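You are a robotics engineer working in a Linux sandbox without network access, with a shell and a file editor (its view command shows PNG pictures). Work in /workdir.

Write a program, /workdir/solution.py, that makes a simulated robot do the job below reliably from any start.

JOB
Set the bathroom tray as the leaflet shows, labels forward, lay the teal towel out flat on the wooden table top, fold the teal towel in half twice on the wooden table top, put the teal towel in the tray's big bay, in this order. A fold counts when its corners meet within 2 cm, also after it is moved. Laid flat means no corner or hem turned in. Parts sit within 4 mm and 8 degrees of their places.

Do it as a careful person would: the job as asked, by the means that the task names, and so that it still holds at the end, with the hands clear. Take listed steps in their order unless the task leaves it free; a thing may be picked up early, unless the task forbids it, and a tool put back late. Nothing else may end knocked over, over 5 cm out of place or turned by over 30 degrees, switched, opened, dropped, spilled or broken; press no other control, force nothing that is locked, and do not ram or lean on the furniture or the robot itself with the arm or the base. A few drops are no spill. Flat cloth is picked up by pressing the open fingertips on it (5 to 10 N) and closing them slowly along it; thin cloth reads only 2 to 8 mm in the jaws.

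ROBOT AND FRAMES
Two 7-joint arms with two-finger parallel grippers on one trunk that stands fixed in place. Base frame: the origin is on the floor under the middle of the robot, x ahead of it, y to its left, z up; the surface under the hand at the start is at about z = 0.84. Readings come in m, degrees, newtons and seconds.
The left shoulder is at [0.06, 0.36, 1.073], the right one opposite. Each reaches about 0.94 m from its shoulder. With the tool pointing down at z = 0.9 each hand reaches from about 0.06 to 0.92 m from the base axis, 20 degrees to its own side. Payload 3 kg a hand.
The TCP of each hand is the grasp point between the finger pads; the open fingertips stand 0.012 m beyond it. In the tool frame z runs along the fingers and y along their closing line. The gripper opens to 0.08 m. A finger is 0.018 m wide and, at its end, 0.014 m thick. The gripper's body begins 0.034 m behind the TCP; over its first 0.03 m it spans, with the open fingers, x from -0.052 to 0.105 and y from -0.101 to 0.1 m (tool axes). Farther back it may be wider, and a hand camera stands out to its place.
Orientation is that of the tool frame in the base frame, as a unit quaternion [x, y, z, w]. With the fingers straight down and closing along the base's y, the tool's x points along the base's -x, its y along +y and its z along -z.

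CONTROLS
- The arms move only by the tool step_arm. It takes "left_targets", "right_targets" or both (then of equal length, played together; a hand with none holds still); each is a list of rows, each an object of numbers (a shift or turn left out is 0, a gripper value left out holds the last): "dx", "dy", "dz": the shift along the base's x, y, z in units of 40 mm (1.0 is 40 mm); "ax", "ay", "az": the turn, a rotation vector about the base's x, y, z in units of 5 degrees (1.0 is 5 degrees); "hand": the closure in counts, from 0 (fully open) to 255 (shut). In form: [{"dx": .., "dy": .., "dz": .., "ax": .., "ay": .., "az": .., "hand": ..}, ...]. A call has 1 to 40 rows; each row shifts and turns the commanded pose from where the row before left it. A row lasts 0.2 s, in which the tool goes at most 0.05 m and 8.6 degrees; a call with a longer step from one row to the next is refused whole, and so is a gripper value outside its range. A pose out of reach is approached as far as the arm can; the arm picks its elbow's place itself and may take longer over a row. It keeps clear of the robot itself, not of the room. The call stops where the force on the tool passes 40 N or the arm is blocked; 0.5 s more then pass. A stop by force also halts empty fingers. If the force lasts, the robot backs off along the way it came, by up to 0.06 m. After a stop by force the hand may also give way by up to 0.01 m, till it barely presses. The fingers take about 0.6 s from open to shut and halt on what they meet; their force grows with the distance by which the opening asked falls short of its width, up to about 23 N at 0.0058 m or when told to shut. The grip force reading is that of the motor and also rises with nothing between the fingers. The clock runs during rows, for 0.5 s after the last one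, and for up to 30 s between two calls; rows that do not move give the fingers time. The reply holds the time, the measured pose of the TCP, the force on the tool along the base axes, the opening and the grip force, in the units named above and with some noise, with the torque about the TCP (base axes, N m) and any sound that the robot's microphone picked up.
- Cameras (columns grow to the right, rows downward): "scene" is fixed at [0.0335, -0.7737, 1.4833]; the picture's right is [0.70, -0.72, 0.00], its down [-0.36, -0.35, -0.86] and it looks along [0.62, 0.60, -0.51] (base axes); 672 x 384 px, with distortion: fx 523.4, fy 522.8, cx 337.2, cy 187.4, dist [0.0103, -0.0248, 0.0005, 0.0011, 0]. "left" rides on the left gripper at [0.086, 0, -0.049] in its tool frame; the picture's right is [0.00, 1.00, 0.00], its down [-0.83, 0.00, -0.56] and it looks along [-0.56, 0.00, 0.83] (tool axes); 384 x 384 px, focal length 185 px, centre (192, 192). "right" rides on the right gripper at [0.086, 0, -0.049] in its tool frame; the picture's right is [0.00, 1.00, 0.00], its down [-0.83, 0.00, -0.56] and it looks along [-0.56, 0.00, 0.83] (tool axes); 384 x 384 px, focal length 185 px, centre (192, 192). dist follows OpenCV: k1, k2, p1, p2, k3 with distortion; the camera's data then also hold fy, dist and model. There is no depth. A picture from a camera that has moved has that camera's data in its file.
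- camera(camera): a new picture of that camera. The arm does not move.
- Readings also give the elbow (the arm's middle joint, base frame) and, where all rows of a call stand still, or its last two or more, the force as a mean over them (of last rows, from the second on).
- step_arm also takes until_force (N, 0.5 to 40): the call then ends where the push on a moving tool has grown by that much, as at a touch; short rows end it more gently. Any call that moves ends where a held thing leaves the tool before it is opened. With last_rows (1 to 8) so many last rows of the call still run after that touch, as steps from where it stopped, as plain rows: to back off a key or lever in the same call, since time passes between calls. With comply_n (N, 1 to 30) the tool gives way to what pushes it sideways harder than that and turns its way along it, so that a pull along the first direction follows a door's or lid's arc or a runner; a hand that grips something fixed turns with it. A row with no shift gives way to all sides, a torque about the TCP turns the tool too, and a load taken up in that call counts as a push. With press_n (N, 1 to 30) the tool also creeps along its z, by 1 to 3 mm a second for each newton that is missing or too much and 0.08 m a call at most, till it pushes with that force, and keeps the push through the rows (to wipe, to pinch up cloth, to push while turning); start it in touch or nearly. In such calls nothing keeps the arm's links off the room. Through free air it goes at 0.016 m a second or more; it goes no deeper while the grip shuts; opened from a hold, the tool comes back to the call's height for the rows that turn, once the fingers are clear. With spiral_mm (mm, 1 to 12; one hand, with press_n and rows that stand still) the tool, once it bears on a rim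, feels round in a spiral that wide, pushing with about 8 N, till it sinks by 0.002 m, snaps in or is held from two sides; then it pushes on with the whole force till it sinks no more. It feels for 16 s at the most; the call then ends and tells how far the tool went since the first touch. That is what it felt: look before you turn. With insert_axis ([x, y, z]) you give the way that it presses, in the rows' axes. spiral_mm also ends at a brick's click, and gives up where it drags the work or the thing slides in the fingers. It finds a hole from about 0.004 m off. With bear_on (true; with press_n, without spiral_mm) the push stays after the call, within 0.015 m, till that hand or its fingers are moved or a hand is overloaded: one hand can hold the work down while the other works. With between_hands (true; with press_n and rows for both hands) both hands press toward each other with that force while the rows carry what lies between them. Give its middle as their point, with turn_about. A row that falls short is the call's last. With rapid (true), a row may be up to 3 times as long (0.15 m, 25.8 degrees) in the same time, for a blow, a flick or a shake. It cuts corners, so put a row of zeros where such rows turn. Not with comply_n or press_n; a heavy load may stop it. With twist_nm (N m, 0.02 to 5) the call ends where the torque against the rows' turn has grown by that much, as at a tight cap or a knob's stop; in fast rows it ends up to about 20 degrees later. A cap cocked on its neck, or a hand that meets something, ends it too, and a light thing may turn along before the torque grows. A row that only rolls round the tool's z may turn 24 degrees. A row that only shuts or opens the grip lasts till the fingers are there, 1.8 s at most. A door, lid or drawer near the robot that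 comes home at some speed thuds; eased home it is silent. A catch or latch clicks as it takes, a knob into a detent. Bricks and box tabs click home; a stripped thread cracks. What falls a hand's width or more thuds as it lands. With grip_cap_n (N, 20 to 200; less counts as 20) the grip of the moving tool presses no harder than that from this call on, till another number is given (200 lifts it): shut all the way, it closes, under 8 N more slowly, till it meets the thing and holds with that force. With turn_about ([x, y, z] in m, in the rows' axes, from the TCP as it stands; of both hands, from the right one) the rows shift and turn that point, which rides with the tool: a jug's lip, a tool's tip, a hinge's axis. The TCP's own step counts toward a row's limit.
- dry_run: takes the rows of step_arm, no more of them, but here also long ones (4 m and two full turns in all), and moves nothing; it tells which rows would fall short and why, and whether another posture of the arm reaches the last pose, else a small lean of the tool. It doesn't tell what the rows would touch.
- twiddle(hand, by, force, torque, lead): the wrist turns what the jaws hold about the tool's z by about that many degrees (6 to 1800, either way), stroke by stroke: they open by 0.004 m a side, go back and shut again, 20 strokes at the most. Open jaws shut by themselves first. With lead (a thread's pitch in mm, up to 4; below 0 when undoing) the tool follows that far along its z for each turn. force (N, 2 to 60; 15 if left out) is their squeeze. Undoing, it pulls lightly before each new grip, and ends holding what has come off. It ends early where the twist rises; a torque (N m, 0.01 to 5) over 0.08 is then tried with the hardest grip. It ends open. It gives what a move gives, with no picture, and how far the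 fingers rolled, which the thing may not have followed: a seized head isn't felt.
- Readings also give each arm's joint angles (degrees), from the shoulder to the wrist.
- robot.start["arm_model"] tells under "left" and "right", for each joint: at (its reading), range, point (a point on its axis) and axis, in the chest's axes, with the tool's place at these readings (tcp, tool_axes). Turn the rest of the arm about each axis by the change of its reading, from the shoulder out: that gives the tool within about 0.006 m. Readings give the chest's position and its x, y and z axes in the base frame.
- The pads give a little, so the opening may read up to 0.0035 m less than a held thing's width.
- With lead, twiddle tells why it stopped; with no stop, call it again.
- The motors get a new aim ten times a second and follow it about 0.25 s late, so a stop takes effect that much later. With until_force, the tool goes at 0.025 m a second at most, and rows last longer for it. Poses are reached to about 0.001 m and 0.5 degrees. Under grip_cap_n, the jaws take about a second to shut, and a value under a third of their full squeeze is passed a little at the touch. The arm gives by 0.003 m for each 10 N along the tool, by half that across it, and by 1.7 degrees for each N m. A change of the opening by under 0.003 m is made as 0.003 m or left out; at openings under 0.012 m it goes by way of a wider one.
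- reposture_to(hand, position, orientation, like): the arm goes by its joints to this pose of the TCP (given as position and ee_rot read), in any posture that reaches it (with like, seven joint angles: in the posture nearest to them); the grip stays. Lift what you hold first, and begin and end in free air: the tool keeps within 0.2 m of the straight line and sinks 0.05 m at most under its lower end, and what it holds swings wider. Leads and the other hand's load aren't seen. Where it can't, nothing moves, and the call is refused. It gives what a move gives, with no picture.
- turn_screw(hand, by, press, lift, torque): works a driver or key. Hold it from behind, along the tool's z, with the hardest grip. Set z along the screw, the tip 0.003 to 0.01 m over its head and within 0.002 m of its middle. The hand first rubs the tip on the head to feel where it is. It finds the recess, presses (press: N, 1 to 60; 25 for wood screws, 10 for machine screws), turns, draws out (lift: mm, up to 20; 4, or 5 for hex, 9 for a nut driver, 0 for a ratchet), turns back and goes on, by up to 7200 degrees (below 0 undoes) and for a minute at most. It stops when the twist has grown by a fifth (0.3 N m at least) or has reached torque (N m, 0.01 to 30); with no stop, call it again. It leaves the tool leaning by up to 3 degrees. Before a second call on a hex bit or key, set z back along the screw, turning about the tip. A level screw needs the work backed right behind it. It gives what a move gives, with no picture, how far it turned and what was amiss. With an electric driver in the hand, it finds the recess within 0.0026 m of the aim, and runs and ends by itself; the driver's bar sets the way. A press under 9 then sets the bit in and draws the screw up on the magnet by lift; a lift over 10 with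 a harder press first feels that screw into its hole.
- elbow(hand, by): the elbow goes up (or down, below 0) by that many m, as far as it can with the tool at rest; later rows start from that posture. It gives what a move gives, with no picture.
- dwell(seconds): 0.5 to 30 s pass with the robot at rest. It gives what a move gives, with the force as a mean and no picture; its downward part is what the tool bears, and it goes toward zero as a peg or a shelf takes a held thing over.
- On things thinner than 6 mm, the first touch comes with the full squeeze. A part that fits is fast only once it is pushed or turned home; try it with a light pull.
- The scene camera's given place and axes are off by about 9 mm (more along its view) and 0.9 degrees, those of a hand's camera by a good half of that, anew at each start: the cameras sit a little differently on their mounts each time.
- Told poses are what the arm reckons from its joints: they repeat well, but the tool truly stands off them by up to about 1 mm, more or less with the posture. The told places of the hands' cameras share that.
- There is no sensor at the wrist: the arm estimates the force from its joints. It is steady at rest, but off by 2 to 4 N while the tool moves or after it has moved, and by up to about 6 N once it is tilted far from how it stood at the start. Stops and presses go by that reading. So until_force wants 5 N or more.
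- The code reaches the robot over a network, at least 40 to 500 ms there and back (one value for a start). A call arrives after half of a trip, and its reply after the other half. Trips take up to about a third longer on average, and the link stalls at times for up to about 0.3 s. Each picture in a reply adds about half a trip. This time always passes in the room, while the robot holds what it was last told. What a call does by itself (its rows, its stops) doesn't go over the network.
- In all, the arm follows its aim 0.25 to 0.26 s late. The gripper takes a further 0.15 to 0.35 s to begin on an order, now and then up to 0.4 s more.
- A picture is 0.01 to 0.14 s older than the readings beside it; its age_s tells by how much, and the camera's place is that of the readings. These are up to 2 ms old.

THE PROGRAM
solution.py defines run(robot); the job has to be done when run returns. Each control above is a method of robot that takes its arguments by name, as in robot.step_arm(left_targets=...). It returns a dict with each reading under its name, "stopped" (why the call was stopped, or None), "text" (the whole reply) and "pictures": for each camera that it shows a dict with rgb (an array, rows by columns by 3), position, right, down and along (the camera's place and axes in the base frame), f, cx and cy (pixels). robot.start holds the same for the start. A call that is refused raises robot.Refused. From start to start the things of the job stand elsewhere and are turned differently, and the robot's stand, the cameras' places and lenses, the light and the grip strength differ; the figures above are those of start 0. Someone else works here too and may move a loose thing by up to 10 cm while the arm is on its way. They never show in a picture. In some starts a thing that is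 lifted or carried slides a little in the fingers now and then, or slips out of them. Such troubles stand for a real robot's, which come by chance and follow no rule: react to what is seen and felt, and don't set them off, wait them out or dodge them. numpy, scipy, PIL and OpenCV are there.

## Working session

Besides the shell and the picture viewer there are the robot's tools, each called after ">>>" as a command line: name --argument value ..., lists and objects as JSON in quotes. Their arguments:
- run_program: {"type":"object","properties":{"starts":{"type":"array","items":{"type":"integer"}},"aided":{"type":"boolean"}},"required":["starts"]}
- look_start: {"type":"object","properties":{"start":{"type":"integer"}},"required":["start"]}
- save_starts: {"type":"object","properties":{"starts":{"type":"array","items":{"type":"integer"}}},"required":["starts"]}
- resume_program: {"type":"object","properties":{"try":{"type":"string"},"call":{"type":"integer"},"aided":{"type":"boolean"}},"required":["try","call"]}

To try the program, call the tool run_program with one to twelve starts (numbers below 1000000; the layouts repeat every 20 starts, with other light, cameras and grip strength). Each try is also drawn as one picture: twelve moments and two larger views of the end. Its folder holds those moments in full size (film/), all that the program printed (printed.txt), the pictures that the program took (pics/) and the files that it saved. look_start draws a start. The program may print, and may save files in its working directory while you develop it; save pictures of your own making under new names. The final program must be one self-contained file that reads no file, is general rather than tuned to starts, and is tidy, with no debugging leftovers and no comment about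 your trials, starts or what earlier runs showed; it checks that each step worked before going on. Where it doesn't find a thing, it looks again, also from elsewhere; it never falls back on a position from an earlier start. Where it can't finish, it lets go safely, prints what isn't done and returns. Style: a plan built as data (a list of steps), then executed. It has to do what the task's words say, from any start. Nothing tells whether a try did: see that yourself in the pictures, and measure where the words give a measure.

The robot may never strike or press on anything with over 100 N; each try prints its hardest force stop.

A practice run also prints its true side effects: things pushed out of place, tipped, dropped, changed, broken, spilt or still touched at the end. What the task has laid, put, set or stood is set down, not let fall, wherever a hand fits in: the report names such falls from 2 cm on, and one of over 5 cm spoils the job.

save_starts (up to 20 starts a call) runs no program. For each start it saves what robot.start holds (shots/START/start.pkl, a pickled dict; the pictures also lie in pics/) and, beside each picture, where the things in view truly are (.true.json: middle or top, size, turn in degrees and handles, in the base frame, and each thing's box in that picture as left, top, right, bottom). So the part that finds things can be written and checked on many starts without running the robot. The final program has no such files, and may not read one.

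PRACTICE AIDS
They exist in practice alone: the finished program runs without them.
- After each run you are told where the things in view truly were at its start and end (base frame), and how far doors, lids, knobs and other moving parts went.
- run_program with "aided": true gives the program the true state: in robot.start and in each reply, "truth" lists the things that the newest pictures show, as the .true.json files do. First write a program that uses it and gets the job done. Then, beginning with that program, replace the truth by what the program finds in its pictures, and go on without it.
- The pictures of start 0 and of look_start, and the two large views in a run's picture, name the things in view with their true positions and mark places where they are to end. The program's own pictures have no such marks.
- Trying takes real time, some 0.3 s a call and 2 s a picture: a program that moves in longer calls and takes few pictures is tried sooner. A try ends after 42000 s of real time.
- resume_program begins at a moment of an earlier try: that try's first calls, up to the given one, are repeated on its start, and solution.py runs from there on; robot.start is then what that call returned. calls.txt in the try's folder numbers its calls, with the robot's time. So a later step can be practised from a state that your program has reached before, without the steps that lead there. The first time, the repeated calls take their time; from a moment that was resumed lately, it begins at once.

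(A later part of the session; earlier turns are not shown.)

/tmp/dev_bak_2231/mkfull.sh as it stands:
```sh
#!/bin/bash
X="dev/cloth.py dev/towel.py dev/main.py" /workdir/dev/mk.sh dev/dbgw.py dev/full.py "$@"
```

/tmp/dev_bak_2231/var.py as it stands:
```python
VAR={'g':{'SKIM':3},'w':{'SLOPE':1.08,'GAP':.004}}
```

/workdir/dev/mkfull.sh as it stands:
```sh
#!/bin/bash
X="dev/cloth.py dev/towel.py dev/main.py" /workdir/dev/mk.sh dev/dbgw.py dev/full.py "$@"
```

```bash
cd /workdir; cat dev/core.py dev/cloth.py dev/main.py
```

```text
import itertools
import math
from dataclasses import dataclass
from functools import partial
from typing import Callable

import cv2
import numpy as np
from scipy import ndimage, optimize
from scipy.sparse import csgraph
from scipy.spatial.transform import Rotation

HANDS = ("left", "right")
SHOULDER = {"left": np.array([0.06, 0.36, 1.073]), "right": np.array([0.06, -0.36, 1.073])}
SIDE = {"left": 1.0, "right": -1.0}
TOOL_DOWN = np.diag([-1.0, 1.0, -1.0])
TABLE = 0.84
FINGERTIP = 0.012
WRIST_REACH = 0.705
ELBOW_UP = [-26.0, -45.0, 0.0, 142.0, 0.0, 83.0, -36.0]
ELBOW_OUT = [25.0, -57.0, -35.0, 141.0, -27.0, 92.0, -6.0]


class Setback(Exception):
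    """A step did not work out; it may be tried again."""


def other_than(hand):
    return HANDS[hand == "left"]


def unit(v):
    v = np.asarray(v, float)
    return v / max(np.linalg.norm(v), 1e-12)


def heading(v):
    return math.degrees(math.atan2(v[1], v[0]))


def towards(degrees):
    return np.array([math.cos(math.radians(degrees)), math.sin(math.radians(degrees))])


def left_of(v):
    return np.array([-v[1], v[0]])


def wrap(angle, period=360.0):
    return (angle + period / 2) % period - period / 2


def turned(v, degrees):
    """The plane vector or vectors v, turned about the origin."""
    c, s = towards(degrees)
    return np.asarray(v, float) @ np.array([[c, s], [-s, c]])


def pose(xy, z, yaw, lean=(0.0, 0.0)):
    """A tool pose: the TCP, the way its camera faces, and the way and degrees its fingers lean."""
    return np.array([xy[0], xy[1], z, yaw, lean[0], lean[1]], float)


def shifted(p, dx=0.0, dy=0.0, dz=0.0):
    return p + np.array([dx, dy, dz, 0, 0, 0])


def leaning(lean):
    """The turn that swings the lower end of an upright thing this way, by so many degrees."""
    return Rotation.from_rotvec([lean[1], -lean[0], 0.0], degrees=True).as_matrix()


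def tool_axes(p):
    return leaning(p[4:]) @ Rotation.from_euler("z", p[3], degrees=True).as_matrix() @ TOOL_DOWN


def pose_of(place, axes, about):
    """The pose of a tool with these axes, with its yaw within half a turn of the given one."""
    lean = unit(axes[:2, 2]) * math.degrees(math.acos(np.clip(-axes[2, 2], -1, 1)))
    return pose(place, place[2], about + wrap(heading(leaning(-lean) @ -axes[:, 0]) - about), lean)


def bearing(hand, xy):
    return heading(np.asarray(xy[:2]) - SHOULDER[hand][:2])


def wrist_angles(hand, p):
    """About what the last two joints read at this pose with the elbow up: the wrist's bend, and its turn (-209 to 119)."""
    axes = tool_axes(p)
    along, centre = axes[:, 2], p[:3] - 0.207 * axes[:, 2] - SHOULDER[hand]
    forearm, outward = np.r_[unit(centre[:2]), 0.0], np.zeros(3)
    for _ in range(5):
        outward = unit(outward + unit(forearm - forearm @ along * along))
        wrist = centre - 0.088 * outward
        span = np.linalg.norm(wrist)
        slope = math.asin(wrist[2] / span) - math.acos(min((span ** 2 + 0.0476) / (0.7856 * span), 1.0)) - 0.2116
        forearm = np.r_[unit(wrist[:2]) * math.cos(slope), math.sin(slope)]
    upright = SIDE[hand] * (p[3] - bearing(hand, p))
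    turn = SIDE[hand] * heading(-outward @ axes)
    return math.degrees(math.acos(forearm @ along)), upright + wrap(turn - upright)


def easy_yaw(hand, xy, yaw, period=360.0):
    """The equivalent of the yaw that is nearest to the middle of the wrist's range."""
    middle = bearing(hand, xy) - 45.0 * SIDE[hand]
    return middle + wrap(yaw - middle, period)


def wrist_distance(hand, p):
    along = tool_axes(p)[:, 2]
    v = p[:3] - 0.207 * along - SHOULDER[hand]
    axial = v @ along
    return math.hypot(math.sqrt(max(v @ v - axial * axial, 0.0)) - 0.088, axial)


def in_reach(hand, p):
    """The pose, leaning away from the shoulder as far as is needed to reach it."""
    p = p.copy()
    for _ in range(70):
        if wrist_distance(hand, p) <= WRIST_REACH:
            break
        p[4:] += towards(bearing(hand, p))
    return p


def counts(opening):
    return float(np.clip(255.0 * (1.0 - opening / 0.08), 0.0, 255.0))


class Arms:
    """Moves the two arms along straight lines between poses and keeps the newest readings."""

    def __init__(self, robot):
        self.robot = robot
        self.now = robot.start

    def call(self, control, **arguments):
        try:
            reply = getattr(self.robot, control)(**arguments)
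        except self.robot.Refused as refusal:
            raise Setback(f"{control} was refused: {refusal}") from refusal
        if "left_position" in reply:
            self.now = reply
        return reply

    def axes(self, hand):
        return Rotation.from_quat(self.now[hand + "_ee_rot"]).as_matrix()

    def pose(self, hand):
        place = self.now[hand + "_position"]
        return pose_of(place, self.axes(hand), bearing(hand, place) + SIDE[hand] * self.now[hand + "_joint angles"][6])

    def width(self, hand):
        return self.now[hand + "_width"]

    def push(self, hand):
        return self.now[hand + "_ft_force"][2]

    def move(self, paths, step=0.045, turn=8.0, opening=None, rest=0, **options):
        """Takes each hand through its list of poses; the hands pass their poses together."""
        paths = {h: [self.pose(h)] + list(np.atleast_2d(path)) for h, path in paths.items()}
        rows = {h: [] for h in paths}
        for leg in range(1, len(next(iter(paths.values())))):
            spans = [path[leg] - path[leg - 1] for path in paths.values()]
            need = max(max(np.linalg.norm(s[:3]) / step, np.linalg.norm(s[3:]) / turn) for s in spans)
            for hand, path in paths.items():
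                stops = np.linspace(path[leg - 1], path[leg], max(1, math.ceil(need - 1e-6)) + 1)
                rows[hand] += [self.row(a, b) for a, b in zip(stops, stops[1:])]
        for hand_rows in rows.values():
            hand_rows += [{} for _ in range(rest)]
            if opening is not None:
                hand_rows[0]["hand"] = counts(opening)
        if step > 0.05 or turn > 8.3:
            options["rapid"] = True
        return self.play(rows, **options)

    def travel(self, paths, **options):
        """A brisk move through free air."""
        return self.move(paths, step=0.08, turn=20.0, **options)

    @staticmethod
    def row(a, b):
        turn = Rotation.from_matrix(tool_axes(b) @ tool_axes(a).T).as_rotvec(degrees=True)
        values = np.r_[(b[:3] - a[:3]) / 0.04, turn / 5.0]
        return {key: float(v) for key, v in zip(("dx", "dy", "dz", "ax", "ay", "az"), values)}

    def play(self, rows, **options):
        for first in range(0, len(next(iter(rows.values()))), 40):
            reply = self.call("step_arm", **{h + "_targets": r[first:first + 40] for h, r in rows.items()}, **options)
            if reply["stopped"]:
                if "left the tool" in reply["stopped"] or "until_force" not in options:
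                    raise Setback(reply["stopped"])
                break
        return reply

    def touch(self, paths, force, step=0.004):
        """Moves slowly till the push on the hand has grown by the force; tells whether it did."""
        return bool(self.move(paths, step=step, until_force=force)["stopped"])

    def straighten(self, hand, posture):
        """With the hand in free air, brings its arm near to this posture where the elbow has wandered."""
        if abs(self.now[hand + "_joint angles"][0] - posture[0]) > 25.0:
            self.call("reposture_to", hand=hand, position=list(self.now[hand + "_position"]),
                      orientation=list(self.now[hand + "_ee_rot"]), like=posture)

    def grip(self, hands, openings, **options):
        """Takes the fingers through these openings with the arms at rest."""
        return self.play({h: [{"hand": counts(o)} for o in np.atleast_1d(openings)] for h in hands}, **options)

    def miss(self, hand, goal):
        """How far the hand stands from the pose: in m and in degrees."""
        turn = Rotation.from_matrix(tool_axes(goal) @ self.axes(hand).T).magnitude()
        return np.linalg.norm(self.pose(hand)[:3] - goal[:3]), math.degrees(turn)

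    def check(self, hand, goal):
        distance, angle = self.miss(hand, goal)
        if distance > 0.008 or angle > 4.0:
            raise Setback(f"the {hand} hand fell short of its goal")


TOWEL_LENGTH, TOWEL_WIDTH = 0.412, 0.29
OUTLINE_STEP = 0.002


@dataclass
class Corner:
    """A tip of the towel's outline; its flaw tells how little it looks like a flat corner of the cloth."""
    xy: np.ndarray
    ahead: np.ndarray
    behind: np.ndarray
    index: int
    flaw: float


@dataclass(frozen=True)
class Shape:
    """How the towel should lie: its sides, the height of its outline, and by how much a side may be off."""
    length: float
    width: float
    height: float
    leeway: float


class Cloth:
    """The towel and the table round it, as one view shows them from above."""

    def __init__(self, view, chart, z):
        self.chart = chart
        teal = chart.of(view, view.colour("teal"), z)
        self.seen = np.isfinite(teal)
        self.wood = chart.of(view, view.colour("wood"), TABLE) > 0.5
        self.light = chart.of(view, view.tones[..., 2], z)
        patches = cv2.morphologyEx(np.uint8(teal > 0.5), cv2.MORPH_CLOSE, np.ones((5, 5)))
        contours = cv2.findContours(patches, cv2.RETR_EXTERNAL, cv2.CHAIN_APPROX_NONE)[0]
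        contour = max(contours, key=cv2.contourArea, default=None)
        self.area = 0.0 if contour is None else cv2.contourArea(contour) * chart.cell ** 2
        if self.area < 0.0015:
            raise Setback("the towel was not found")
        ring = ndimage.gaussian_filter1d(chart.place(contour[:, 0, ::-1]), 1.5, axis=0, mode="wrap")
        run = np.cumsum(np.linalg.norm(ring - np.roll(ring, 1, 0), axis=1))
        self.outline = np.array([np.interp(np.arange(0.0, run[-1], OUTLINE_STEP), run, axis, period=run[-1]) for axis in ring.T]).T
        self.inside = chart.mask(self.outline)

    @property
    def middle(self):
        return self.chart.xy[self.inside].mean(0)

    @property
    def is_whole(self):
        """Whether all of the outline was in sight."""
        return not np.any(ndimage.binary_dilation(self.inside, iterations=3) & ~self.seen)

    def near(self, xy, radius):
        return np.linalg.norm(self.chart.xy - xy, axis=2) < radius

    def is_bare(self, xy, radius):
        return self.wood[self.near(xy, radius)].mean() > 0.97

    def table_front(self):
        """The x of the table's front edge."""
        top = (self.wood | self.inside).sum(1) / np.maximum(self.seen.sum(1), 1)
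        return self.chart.place((np.argmax(top > 0.5), 0))[0]

    def corner_at(self, index):
        middles, ways, crook = [], [], 0.0
        for sense in (1, -1):
            side = self.outline.take(index + sense * np.arange(4, 21), 0, mode="wrap")
            middles.append(side.mean(0))
            _, spread, axes = np.linalg.svd(side - middles[-1])
            ways.append(axes[0] * np.sign(axes[0] @ (side[-1] - side[0])))
            crook += spread[1] / math.sqrt(len(side))
        tip = self.outline[index]
        angle = wrap(heading(ways[1]) - heading(ways[0]))
        if 40.0 < angle < 140.0:
            tip = middles[0] + ways[0] * np.linalg.solve(np.c_[ways[0], -ways[1]], middles[1] - middles[0])[0]
        patch = self.near(tip + 0.025 * unit(ways[0] + ways[1]), 0.013) & self.seen
        shading = self.light[patch].std() if patch.any() else 1.0
        flaw = abs(angle - 90.0) / 35 + crook / 0.004 + np.linalg.norm(tip - self.outline[index]) / 0.012 + shading / 0.12
        return Corner(tip, ways[0], ways[1], index, flaw)

    def corners(self):
        """The tips of the outline that are in sight, the likeliest corners first."""
        ahead, behind = (np.roll(self.outline, k, 0) - self.outline for k in (-12, 12))
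        bulge = np.sum(ahead[:, ::-1] * [-1, 1] * behind, 1) > 0
        sharp = np.where(bulge, -np.linalg.norm(ahead - behind, axis=1), -1.0)
        tips = np.flatnonzero((sharp == ndimage.maximum_filter1d(sharp, 25, mode="wrap")) & (sharp > -0.043))
        found = [self.corner_at(index) for index in tips if self.seen[self.near(self.outline[index], 0.008)].all()]
        return sorted(found, key=lambda corner: corner.flaw)

    def hems(self):
        """Pairs of tips to lift the towel by, and whether a short hem lies between them.

        First come those that look like the ends of a hem, then the others, the farthest apart first."""
        found = []
        for first, second in itertools.permutations(self.corners(), 2):
            run = (second.index - first.index) % len(self.outline) * OUTLINE_STEP
            chord = np.linalg.norm(second.xy - first.xy)
            short = chord < TOWEL_WIDTH + 0.025
            flaw = first.flaw + second.flaw + (run - chord) / 0.04 + abs((TOWEL_WIDTH if short else TOWEL_LENGTH) - chord) / 0.04
            if flaw < 4.6 and chord > 0.17:
                found.append((flaw, first, second, short))
            elif chord > 0.27 and run <= len(self.outline) * OUTLINE_STEP / 2:
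                found.append((100.0 + flaw / 2 - chord / 0.02, first, second, False))
        return [hem[1:] for hem in sorted(found, key=lambda hem: hem[0])]

    def quad(self):
        """The corners of a four-sided outline: near left, near right, far right and far left."""
        turn = wrap(cv2.minAreaRect(np.float32(self.outline * 1000))[2], 90.0)
        return [self.corner_at(int(np.argmax(self.outline @ towards(turn + angle)))) for angle in (135, 225, 315, 45)]

    def has_shape(self, shape):
        """Whether the outline is a rectangle of this size, with no corner or hem turned in or sticking out."""
        tips = np.array([corner.xy for corner in self.quad()])
        sides = np.sort(np.linalg.norm(tips - np.roll(tips, 1, 0), axis=1))
        bow = max(abs(depth_inside(tips, xy)) for xy in self.outline)
        error = np.abs(sides - np.repeat([shape.width, shape.length], 2)).max()
        return error < shape.leeway and bow < 0.018 and self.area > 0.9 * shape.length * shape.width

    def tip_offset(self, xy):
        """How far from this place the tip lies that was seen there; none for a tip too blunt to be told again."""
        if np.linalg.norm(self.outline - xy, axis=1).min() > 0.02:
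            raise Setback("the towel's corner is not where it should be")
        offsets = (corner.xy - xy for corner in self.corners())
        return next((offset for offset in offsets if np.linalg.norm(offset) < 0.015), np.zeros(2))

    def hem_offset(self, xy, inward):
        """How far inward of this place the outline passes."""
        along, aside = ((self.outline - xy) @ np.c_[inward, left_of(inward)]).T
        near = along[(np.abs(aside) < 0.012) & (np.abs(along) < 0.03)]
        if not len(near):
            raise Setback("the towel's hem is not where it should be")
        return near.min()


LEAFLET_ORDER = (ORANGE, GREEN, PINK, DISH, SOAP, MUG, COVER)


@dataclass
class Step:
    """A step of the job: how it is done, whether its result holds, and how the hands come free after a setback."""
    name: str
    do: Callable
    holds: Callable
    recover: Callable
    tries: int


def make_plan(setter, folder):
    return [
        Step("find the tray and its parts", setter.survey, setter.knows_all, setter.let_go, 4),
        *(Step(f"set the {part.name}", partial(setter.set, part), partial(setter.is_seated, part), setter.recover, 5) for part in LEAFLET_ORDER),
        Step("check the tray", partial(setter.check, LEAFLET_ORDER), lambda: setter.checked, setter.recover, 4),
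        Step("lay the towel flat", folder.lay_flat, folder.lies_flat, folder.let_go, 8),
        Step("fold the towel once", folder.fold_once, partial(folder.lies, STRIP), folder.let_go, 5),
        Step("fold the towel again", folder.fold_twice, partial(folder.lies, PACKET), folder.let_go, 5),
        Step("put the towel in the bay", folder.stow, folder.lies_stowed, folder.let_go, 5),
    ]


def execute(plan):
    """Does the steps in order and returns those that are left undone.

    After a setback it goes on from the last step whose result still holds."""
    index, shaken = 0, False
    while index < len(plan):
        try:
            if shaken:
                plan[index].recover()
                index, shaken = next((k + 1 for k in range(index, -1, -1) if plan[k].holds()), 0), False
                continue
            plan[index].do()
            if not plan[index].holds():
                raise Setback("it did not come out right")
            print(f"done: {plan[index].name}")
            index += 1
        except Setback as setback:
            print(f"setback: {plan[index].name}: {setback}")
            plan[index].tries -= 1
            shaken = True
            if plan[index].tries <= 0:
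                break
    return plan[index:]


def run(robot):
    arms = Arms(robot)
    eyes = Eyes(arms)
    setter = TraySetter(arms, eyes)
    undone = execute(make_plan(setter, TowelFolder(arms, eyes, setter)))
    for finish in (*(step.recover for step in undone[:1]), setter.park):
        try:
            finish()
        except Setback as setback:
            print(f"setback while clearing the hands: {setback}")
    print("not done: " + ", ".join(step.name for step in undone) if undone else "the job is done")
```

```bash
cd /workdir; cat dev/e24.py dev/e25.py dev/var.py dev/full.py dev/dbgw.py dev/mk.sh
```

```text
import re,glob,dataclasses
SRC=os.environ.get('SRC','/workdir/runs/037_start621/log.txt')
def restore(a):
    E=Eyes(a); T=TraySetter(a,E); W=TowelFolder(a,E,T); T.busy='right'
    for l in open(SRC):
        if l.startswith('tray '):
            h=l.split()[1]; t,m=[np.array(eval(x)) for x in re.findall(r'\[[^\]]*\]',l)]
            E.mounts[h]=m; T.tray=T.first_tray=t
        if ' front ' in l: W.front=float(l.split('front')[1].split()[0])
    T.places={p:T.seat(p) for p in PARTS}
    return E,T,W
def corners(a,tag,cam='scene'):
    snap(a,tag,cam); t=TR['teal towel']; C=np.array(t['own_corners']); log(tag,' '.join(mm(c) for c in C),'w',a.width('right'),'at',mm(a.pose('right')[:3]))
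@guarded
def run(a):
    E,T,W=restore(a); log('CHECK'); VAR=eval(open('/workdir/dev/var.py').read()); globals().update(VAR)
    W.view=E.look('right'); tw(W,'look')
    W.fold_twice(); log(W.lies(PACKET))
    if VAR.get('SNAP'):
        wrapm(TowelFolder,'pinch',lambda s,r,*k: corners(a,'pinched','right'))
        wrapm(TowelFolder,'carry',lambda s,r,*k,**kw: corners(a,'carried'))
    W.stow(); log(W.lies_stowed()); log('END')
exec(open('/workdir/dev/e24.py').read().split('@guarded')[0])
@guarded
def run(a):
    E,T,W=restore(a); log('CHECK'); VAR=eval(open('/workdir/dev/var.py').read()); globals().update(VAR)
    W.view=E.look('right'); tw(W,'look')
    def pinch(s,P):
        p=P['right']
        a.travel({'left':[pose((.34,.1),1.05,0),pose((p.pose[0]-.135,p.pose[1]+.0),.875,0,(0,0))+np.array([0,0,0,0,0,0])]},opening=.08,rest=1) if 0 else None
        a.move({'right':[shifted(p.pose,dz=.025),p.pose]},step=.025); rows=[{},*p.closing(),{},{}]
        for k in range(0,11,2):
            a.play({'right':rows[k:k+2]},press_n=p.bite.press); corners(a,'c%d'%k,'right')
        a.move({'right':shifted(a.pose('right'),dz=.03)}); corners(a,'up','right'); raise StopIteration
    TowelFolder.pinch=pinch
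    W.fold_twice()
dict(SNAP=1,TWO_LAYERS=dataclasses.replace(TWO_LAYERS,thickest=.03))
def print(*a): log('>>',*a)
_si=Setback.__init__
def _sinit(s,*a):
    _si(s,*a); log('   RAISE',[f.name+':%d'%f.lineno for f in traceback.extract_stack()[-6:-1] if f.name!='g'])
Setback.__init__=_sinit
wrapm(TraySetter,'check',lambda s,r,p: log('CHECK t%.0f/%.0f'%(s.arms.now['time'],time.time()-_t0),*[terr(p,s.seat(p)) for p in PARTS]))
for _c in (TraySetter,TowelFolder): wrapm(_c,'let_go',None,lambda s: (log('   at',*[np.round(s.arms.pose(h)*[1e3,1e3,1e3,1,1,1]).astype(int) for h in HANDS],*[s.arms.width(h) for h in HANDS]),snap(s.arms,'fail')))
_mp=make_plan
def make_plan(*a):
    P=_mp(*a)
    for s in P[-4:]: s.tries=3
    return P
_c2=Arms.call
def _limit(s,c,**k):
    if time.time()-_t0>5400 and not MOCK: raise RuntimeError('real time is up')
    return _c2(s,c,**k)
Arms.call=_limit
_run=run
def run(robot):
    for t in robot.start.get('truth') or []: TR[t['name']]=t
    try: _run(robot)
    except Exception:
        log(traceback.format_exc())
        if MOCK: raise
    log('END real %.0f'%(time.time()-_t0))
def tw(s,tag):
    t=TR.get('teal towel'); a=s.arms
    log(' p%d'%NP[0],tag,'t%.0f'%a.now['time'],*([' '.join(mm(c) for c in t['own_corners']),t['lies_open']] if t else []))
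def _after_look(s,r,*a,**k):
    a_=s.cloth().area; c=s.cloth(FLAT if a_>.075 else STRIP if a_>.048 else PACKET); Q=np.array([q.xy for q in c.quad()]); tw(s,'look')
    log('    quad',' '.join(mm(q) for q in Q),'sides',mm(np.linalg.norm(Q-np.roll(Q,-1,0),axis=1)),'bow %.0f area %.0f'%(1e3*max(abs(depth_inside(Q,xy)) for xy in c.outline),1e4*c.area),c.is_whole,'front %.3f side %.3f'%(s.front,s.side))
wrapm(TowelFolder,'look',_after_look)
def _cn(s,c,h,xy,r):
    t=TR.get('teal towel'); e=''
    if t: C=np.array(t['own_corners'])[:,:2]; e='true'+mm(min(c.xy-C,key=np.linalg.norm))
    log('  p%d corner'%NP[0],h,mm(c.xy-xy),'flaw %.1f'%c.flaw,e)
wrapm(TowelFolder,'corner_near',_cn)
wrapm(Cloth,'tip_offset',lambda s,r,xy: log('  p%d tip'%NP[0],mm(r),'true'+mm(min(xy+r-np.array(TR['teal towel']['own_corners'])[:,:2],key=np.linalg.norm)) if 'teal towel' in TR else ''))
wrapm(Cloth,'hem_offset',lambda s,r,xy,i: log('  p%d hem'%NP[0],mm(xy),'shift %.0f'%(1e3*r)))
wrapm(TowelFolder,'check_held',None,lambda s,hs,*a: log('  held',*[s.arms.width(h) for h in hs],traceback.extract_stack()[-3].name,'t%.0f'%s.arms.now['time']))
for _n in ('drag_open','hang_and_lay','tow','trail','fold_once','fold_twice','stow','let_go'): wrapm(TowelFolder,_n,None,lambda s,*a,_n=_n: log(_n.upper()))
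wrapm(Arms,'touch',lambda s,r,p,f,**k: f==7 and log('  stretch',r,np.linalg.norm(s.pose('left')[:2]-s.pose('right')[:2])))
MOCK='m_start' in os.getcwd()
if MOCK:
    def _poly(kind,least=0.0045):
        def f(s,*a):
            r=s.arms.robot; r.front=x=s.setter.tray[0]-.185; y=s.side-.036; r.least=least
            R=lambda x0,x1,y0,y1:[(x0,y0),(x0,y1),(x1,y1),(x1,y0)]; b=s.setter.tray[:2]+(0,-.046)
            r.poly={'heap':[(x+.02,y-.18),(x+.2,y-.375),(x+.3,y-.28),(x+.27,y-.16),(x+.12,y-.09)],'drag':R(x-.07,min(x+.34,.62 if x<.3 else .7),y-.01,y-.3),'flat':R(x+.03,x+.32,y,y-.412),'strip':R(x+.175,x+.32,y,y-.412),'packet':R(x+.175,x+.32,y-.202,y-.412),'bay':R(b[0]-.105,b[0]+.105,b[1]+.072,b[1]-.072)}[kind]
        return f
    wrapm(TowelFolder,'lay_flat',None,_poly('heap')); wrapm(TowelFolder,'drag_open',None,_poly('drag')); wrapm(TowelFolder,'hang_and_lay',None,_poly('flat'))
    wrapm(TowelFolder,'pinch',None,lambda s,*a: (k:={'fold_once':('strip',.005),'fold_twice':('packet',.009),'stow':('bay',.014)}.get(next((f.name for f in traceback.extract_stack() if f.name in ('fold_once','fold_twice','stow')),''))) and _poly(*k)(s))
wrapm(TowelFolder,'pinch',None,lambda s,P,*a: log('  pinch',*[np.round(p.pose*[1e3,1e3,1e3,1,1,1]).astype(int) for p in P.values()]))
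#!/bin/bash
cd /workdir; cat dev/core.py dev/see.py dev/find.py dev/room.py dev/tray.py ${X:-} dev/dbg.py dev/dbgt.py "$@" > solution.py; python3 -m py_compile solution.py && wc -l solution.py
```

```bash
cd /workdir; ls runs/040_start621 | head -40; cat runs/040_start621/log.txt | cut -c1-220; cat dev/dbg.py
```

```text
calls.txt
film
film.png
log.txt
p001.pkl
p002.pkl
p003.pkl
p004.pkl
pics
printed.txt
s05_fail.png
solution.py
CHECK
 p1 look t517 (598 -587 859) (592 -581 843) (593 -169 843) (593 -177 856) 0.51
FOLD_TWICE
  p2 hem (543 -171) shift -1
  pinch [544, -189, 858, 1, 0, -4]
  held 0.0125 pinch t524
  held 0.0119 carry t528
 p3 look t532 (599 -588 848) (591 -582 843) (599 -580 862) (597 -591 854) 0.27
    quad (446 -383) (448 -583) (597 -592) (592 -383) sides (200 149 209 146) bow 4 area 299 True front 0.272 side -0.139
True
STOW
  p4 hem (519 -383) shift -4
  pinch [520, -403, 864, 181, 0, -12]
  held 0.0119 pinch t540
   RAISE ['pinch:1728', 'check_held:1733']
SETBACK the right hand does not hold the towel as it should ['g:2050', 'stow:1906', 'take_end:1716', 'g:2050', 'g:2050', 'pinch:1728', 'g:2050', 'check_held:1733'] [0.3394, 0.5002, 1.18, -9.6415, -0.1046, 0.1239] [0.5226

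# ---- debugging only
import time, os, pickle, traceback
_log=open('log.txt','a'); _t0=time.time(); START=int(os.getcwd().split('start')[-1].split('_')[0])
def log(*a):
    _log.write(' '.join(str(np.round(x,4).tolist()) if isinstance(x,np.ndarray) else ('%.4g'%x if isinstance(x,float) else str(x)) for x in a)+'\n'); _log.flush()
STD=('position','ee_rot','ft_force','moment','width','gripper_force','joint angles','elbow','joints allow','chest','time','mean force','stops so far')
_call=Arms.call; TR={}; NP=[0]
def _dcall(s,control,**k):
    r=_call(s,control,**k)
    for t in r.get('truth') or []: TR[t['name']]=t
    if control!='camera':
        n=[l[:210] for l in r['text'].split('\n') if l and not any(x in l.split(':')[0] for x in STD)]
        n=[l for l in n if 'changed by as much as was asked' not in l]
        if n: log('   NOTE',n,'w',r['left_width'],r['right_width'])
        for h in HANDS:
            q=r[h+'_joint angles']
            if h+'_targets' in k and (q[6]>116 or q[6]<-206): log('   JOINTS',h,q)
    return r
Arms.call=_dcall
def mm(c): return '('+' '.join('%d'%round(1000*x) for x in c)+')'
def towel(a,tag):
    t=TR['teal towel']
    log(tag,'t%.0f/%.0f'%(a.now['time'],time.time()-_t0),'w',a.width('left'),a.width('right'),' '.join(mm(c) for c in t['own_corners']),t['lies_open'],t['top_z'])
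    return np.array(t['own_corners'])
def snap(a,tag,cam='scene'):
    p=a.call('camera',camera=cam)['pictures'][cam]; NP[0]+=1
    cv2.imwrite('s%02d_%s.png'%(NP[0],tag),p['rgb'][:,:,::-1]); return p
def guarded(f):
    def run(robot):
        for t in robot.start.get('truth') or []: TR[t['name']]=t
        a=Arms(robot)
        try: f(a)
        except Setback as e: log('SETBACK',e,[f.name+':%d'%f.lineno for f in traceback.extract_tb(e.__traceback__)][2:],a.pose('left'),a.pose('right')); snap(a,'fail')
        except Exception:
            log(traceback.format_exc())
            if 'm_start' in os.getcwd(): raise
    return run
```

```bash
cd /workdir; echo "dict(SNAP=1,TWO_LAYERS=dataclasses.replace(TWO_LAYERS,thickest=.03),FOUR_LAYERS=dataclasses.replace(FOUR_LAYERS,thinnest=.006))" > dev/var.py; dev/mkfull.sh dev/e24.py
```

```text
2136 solution.py
```

>>> resume_program --try "037_start621" --call 287 --aided true

```text
start 621: the program ran to its end; ended at 559 s after 26 calls; force stops 1, the hardest at 40 N; side effects: none; picture: runs/041_start621/film.png
truly, at the start (base frame, m): shampoo refill middle [0.514, -0.16, 0.888], turned 31.0 degrees; shower gel refill middle [0.523, 0.019, 0.894], turned 11.0 degrees; body lotion refill middle [0.541, -0.073, 0.894], turned 133.0 degrees; tooth mug middle [0.456, 0.024, 0.887], turned 69.0 degrees; china soap dish middle [0.455, -0.082, 0.856], turned -10.0 degrees; lemon soap middle [0.367, -0.005, 0.856], turned -102.0 degrees; mug cover middle [0.365, -0.09, 0.854], turned -90.0 degrees; teal towel middle [0.461, -0.387, 0.86], its own corners [[0.541, -0.298, 0.843], [0.467, -0.372, 0.843], [0.289, -0.352, 0.843], [0.469, -0.549, 0.843]], 35% lying open; wooden table top top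 [0.695, -0.4, 0.84], turned -90.0 degrees; tray's big bay top [0.455, -0.036, 0.846], turned -90.0 degrees; wooden bathroom tray middle [0.455, 0.01, 0.855], turned -90.0 degrees; stud press lever middle [0.806, -0.04, 1.162], turned to -0.0 degrees (shut 0.0, open 38.0); press stud middle [0.73, -0.025, 0.842], turned 90.0 degrees; press stud middle [0.73, -0.06, 0.842], turned 90.0 degrees; press stud middle [0.73, -0.095, 0.842], turned 90.0 degrees; press stud middle [0.73, -0.13, 0.842], turned 90.0 degrees
truly, at the end (base frame, m): shampoo refill middle [0.565, 0.107, 0.894], turned -93.0 degrees; shower gel refill middle [0.524, 0.108, 0.894], turned -91.0 degrees; body lotion refill middle [0.48, 0.108, 0.894], turned -89.0 degrees; tooth mug middle [0.427, 0.108, 0.887], turned 53.0 degrees; china soap dish middle [0.351, 0.108, 0.872], turned 90.0 degrees; lemon soap middle [0.351, 0.109, 0.883], turned -90.0 degrees; mug cover middle [0.428, 0.107, 0.923], turned -93.0 degrees; teal towel middle [0.439, -0.042, 0.858], its own corners [[0.336, -0.116, 0.855], [0.342, -0.108, 0.849], [0.356, -0.123, 0.871], [0.334, -0.11, 0.86]], 27% lying open; wooden table top top [0.695, -0.4, 0.84], turned -90.0 degrees; tray's big bay top [0.455, -0.036, 0.846], turned -90.0 degrees; small cream tub middle [0.422, 0.501, 0.902], turned -90.0 degrees; stud press lever middle [0.806, -0.04, 1.162], turned to -0.0 degrees (shut 0.0, open 38.0); wooden bathroom tray middle [0.455, 0.01, 0.855], turned -90.0 degrees; yellow t-shirt middle [0.418, 0.307, 0.89], its own corners (two of the hem, then the upper outer ends) [[0.41, 0.387, 0.858], [0.421, 0.315, 0.857], [0.32, 0.258, 0.857], [0.494, 0.362, 0.857]], the middle of its top edge [0.394, 0.219, 0.864], 20% lying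 open; small blue tub middle [0.409, 0.311, 0.894], turned -90.0 degrees; press stud middle [0.73, -0.025, 0.842], turned 90.0 degrees
truly, parts that move: stud press lever turns from 0 (shut) to 38 (open) degrees: -0 at the start, -0 to -0 on the way, -0 at the end; stud press ram slides from 0 (shut) to 46 (open) mm: -0 at the start, -0 to -0 on the way, -0 at the end
```

```bash
cd /workdir; cat runs/041_start621/log.txt | cut -c1-220; ls runs/041_start621/*.png; cat dev/show.py dev/crop.py
```

```text
CHECK
 p1 look t517 (598 -587 859) (592 -581 843) (593 -169 843) (593 -177 856) 0.51
FOLD_TWICE
  p2 hem (543 -171) shift -1
  pinch [544, -189, 858, 1, 0, -4]
  held 0.0122 pinch t523
  held 0.0116 carry t527
 p3 look t532 (599 -588 849) (591 -582 843) (599 -579 863) (597 -590 854) 0.27
    quad (447 -383) (447 -584) (597 -591) (592 -381) sides (201 150 209 145) bow 5 area 298 True front 0.272 side -0.139
True
STOW
  p4 hem (520 -382) shift -3
  pinch [520, -403, 864, 181, 0, -12]
   NOTE ['stopped in row 4 (right hand): the force on the tool passed its limit at 40 N (the readings are from after the stop); the commanded pose is now the measured one'] w 0.0799 0.0439
   RAISE ['take_end:1716', 'pinch:1724', 'play:192']
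  held 0.0132 pinch t540
pinched (598 -572 849) (590 -565 843) (597 -558 866) (596 -572 854) w 0.0132 at (521 -410 863)
  held 0.0129 carry t542
carried (600 -560 849) (591 -553 843) (598 -546 866) (598 -560 854) w 0.0129 at (520 -409 887)
  held 0.0119 carry t548
carried (266 -107 905) (283 -98 902) (239 -121 943) (257 -106 911) w 0.0119 at (271 -37 1085)
  held 0.0119 carry t554
carried (336 -116 855) (342 -108 849) (357 -123 872) (334 -110 860) w 0.0119 at (493 -34 880)
 p9 look t558 (336 -116 855) (342 -108 849) (356 -123 871) (334 -110 860) 0.27
    quad (332 35) (329 -110) (547 -107) (536 39) sides (145 219 147 204) bow 21 area 325 True front 0.272 side -0.139
False
END
runs/041_start621/film.png
runs/041_start621/s05_pinched.png
runs/041_start621/s06_carried.png
runs/041_start621/s07_carried.png
runs/041_start621/s08_carried.png
import sys,pickle,cv2,numpy as np
# show.py out scale cols files...
out=sys.argv[1]; sc=float(sys.argv[2]); cols=int(sys.argv[3]); ims=[]
for f in sys.argv[4:]:
    im=pickle.load(open(f,'rb'))['rgb'][:,:,::-1] if f.endswith('.pkl') else cv2.imread(f)
    im=cv2.resize(im,None,fx=sc,fy=sc,interpolation=cv2.INTER_CUBIC if sc>1 else cv2.INTER_AREA)
    cv2.putText(im,f.split('/')[-1][:-4],(3,14),0,0.5,(0,0,255),1); ims.append(im)
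H=max(i.shape[0] for i in ims); W=max(i.shape[1] for i in ims)
ims=[np.pad(i,((0,H-i.shape[0]),(0,W-i.shape[1]),(0,0))) for i in ims]
while len(ims)%cols: ims.append(0*ims[0])
cv2.imwrite(out,np.vstack([np.hstack(ims[i:i+cols]) for i in range(0,len(ims),cols)]))
import sys,cv2,numpy as np
x0,y0,x1,y1,S,c=[float(v) if '.' in v else int(v) for v in sys.argv[1:7]]
ims=[]
for f in sys.argv[7:]:
    im=cv2.resize(cv2.imread(f)[y0:y1,x0:x1],None,fx=S,fy=S,interpolation=cv2.INTER_CUBIC); cv2.putText(im,f.split('/')[-1][:-4],(3,12),0,.45,(0,0,255),1); ims.append(im)
ims+=[0*ims[0]]*(-len(ims)%c); cv2.imwrite('/workdir/v/a.png',np.vstack([np.hstack(ims[i:i+c]) for i in range(0,len(ims),c)]))
```

```bash
cd /workdir; python3 dev/show.py v/a.png 1 2 runs/041_start621/s05_pinched.png runs/041_start621/p009.pkl runs/041_start621/s06_carried.png runs/041_start621/s07_carried.png runs/041_start621/s08_carried.png runs/041_start621/p004.pkl
```

```text
(no output)
```

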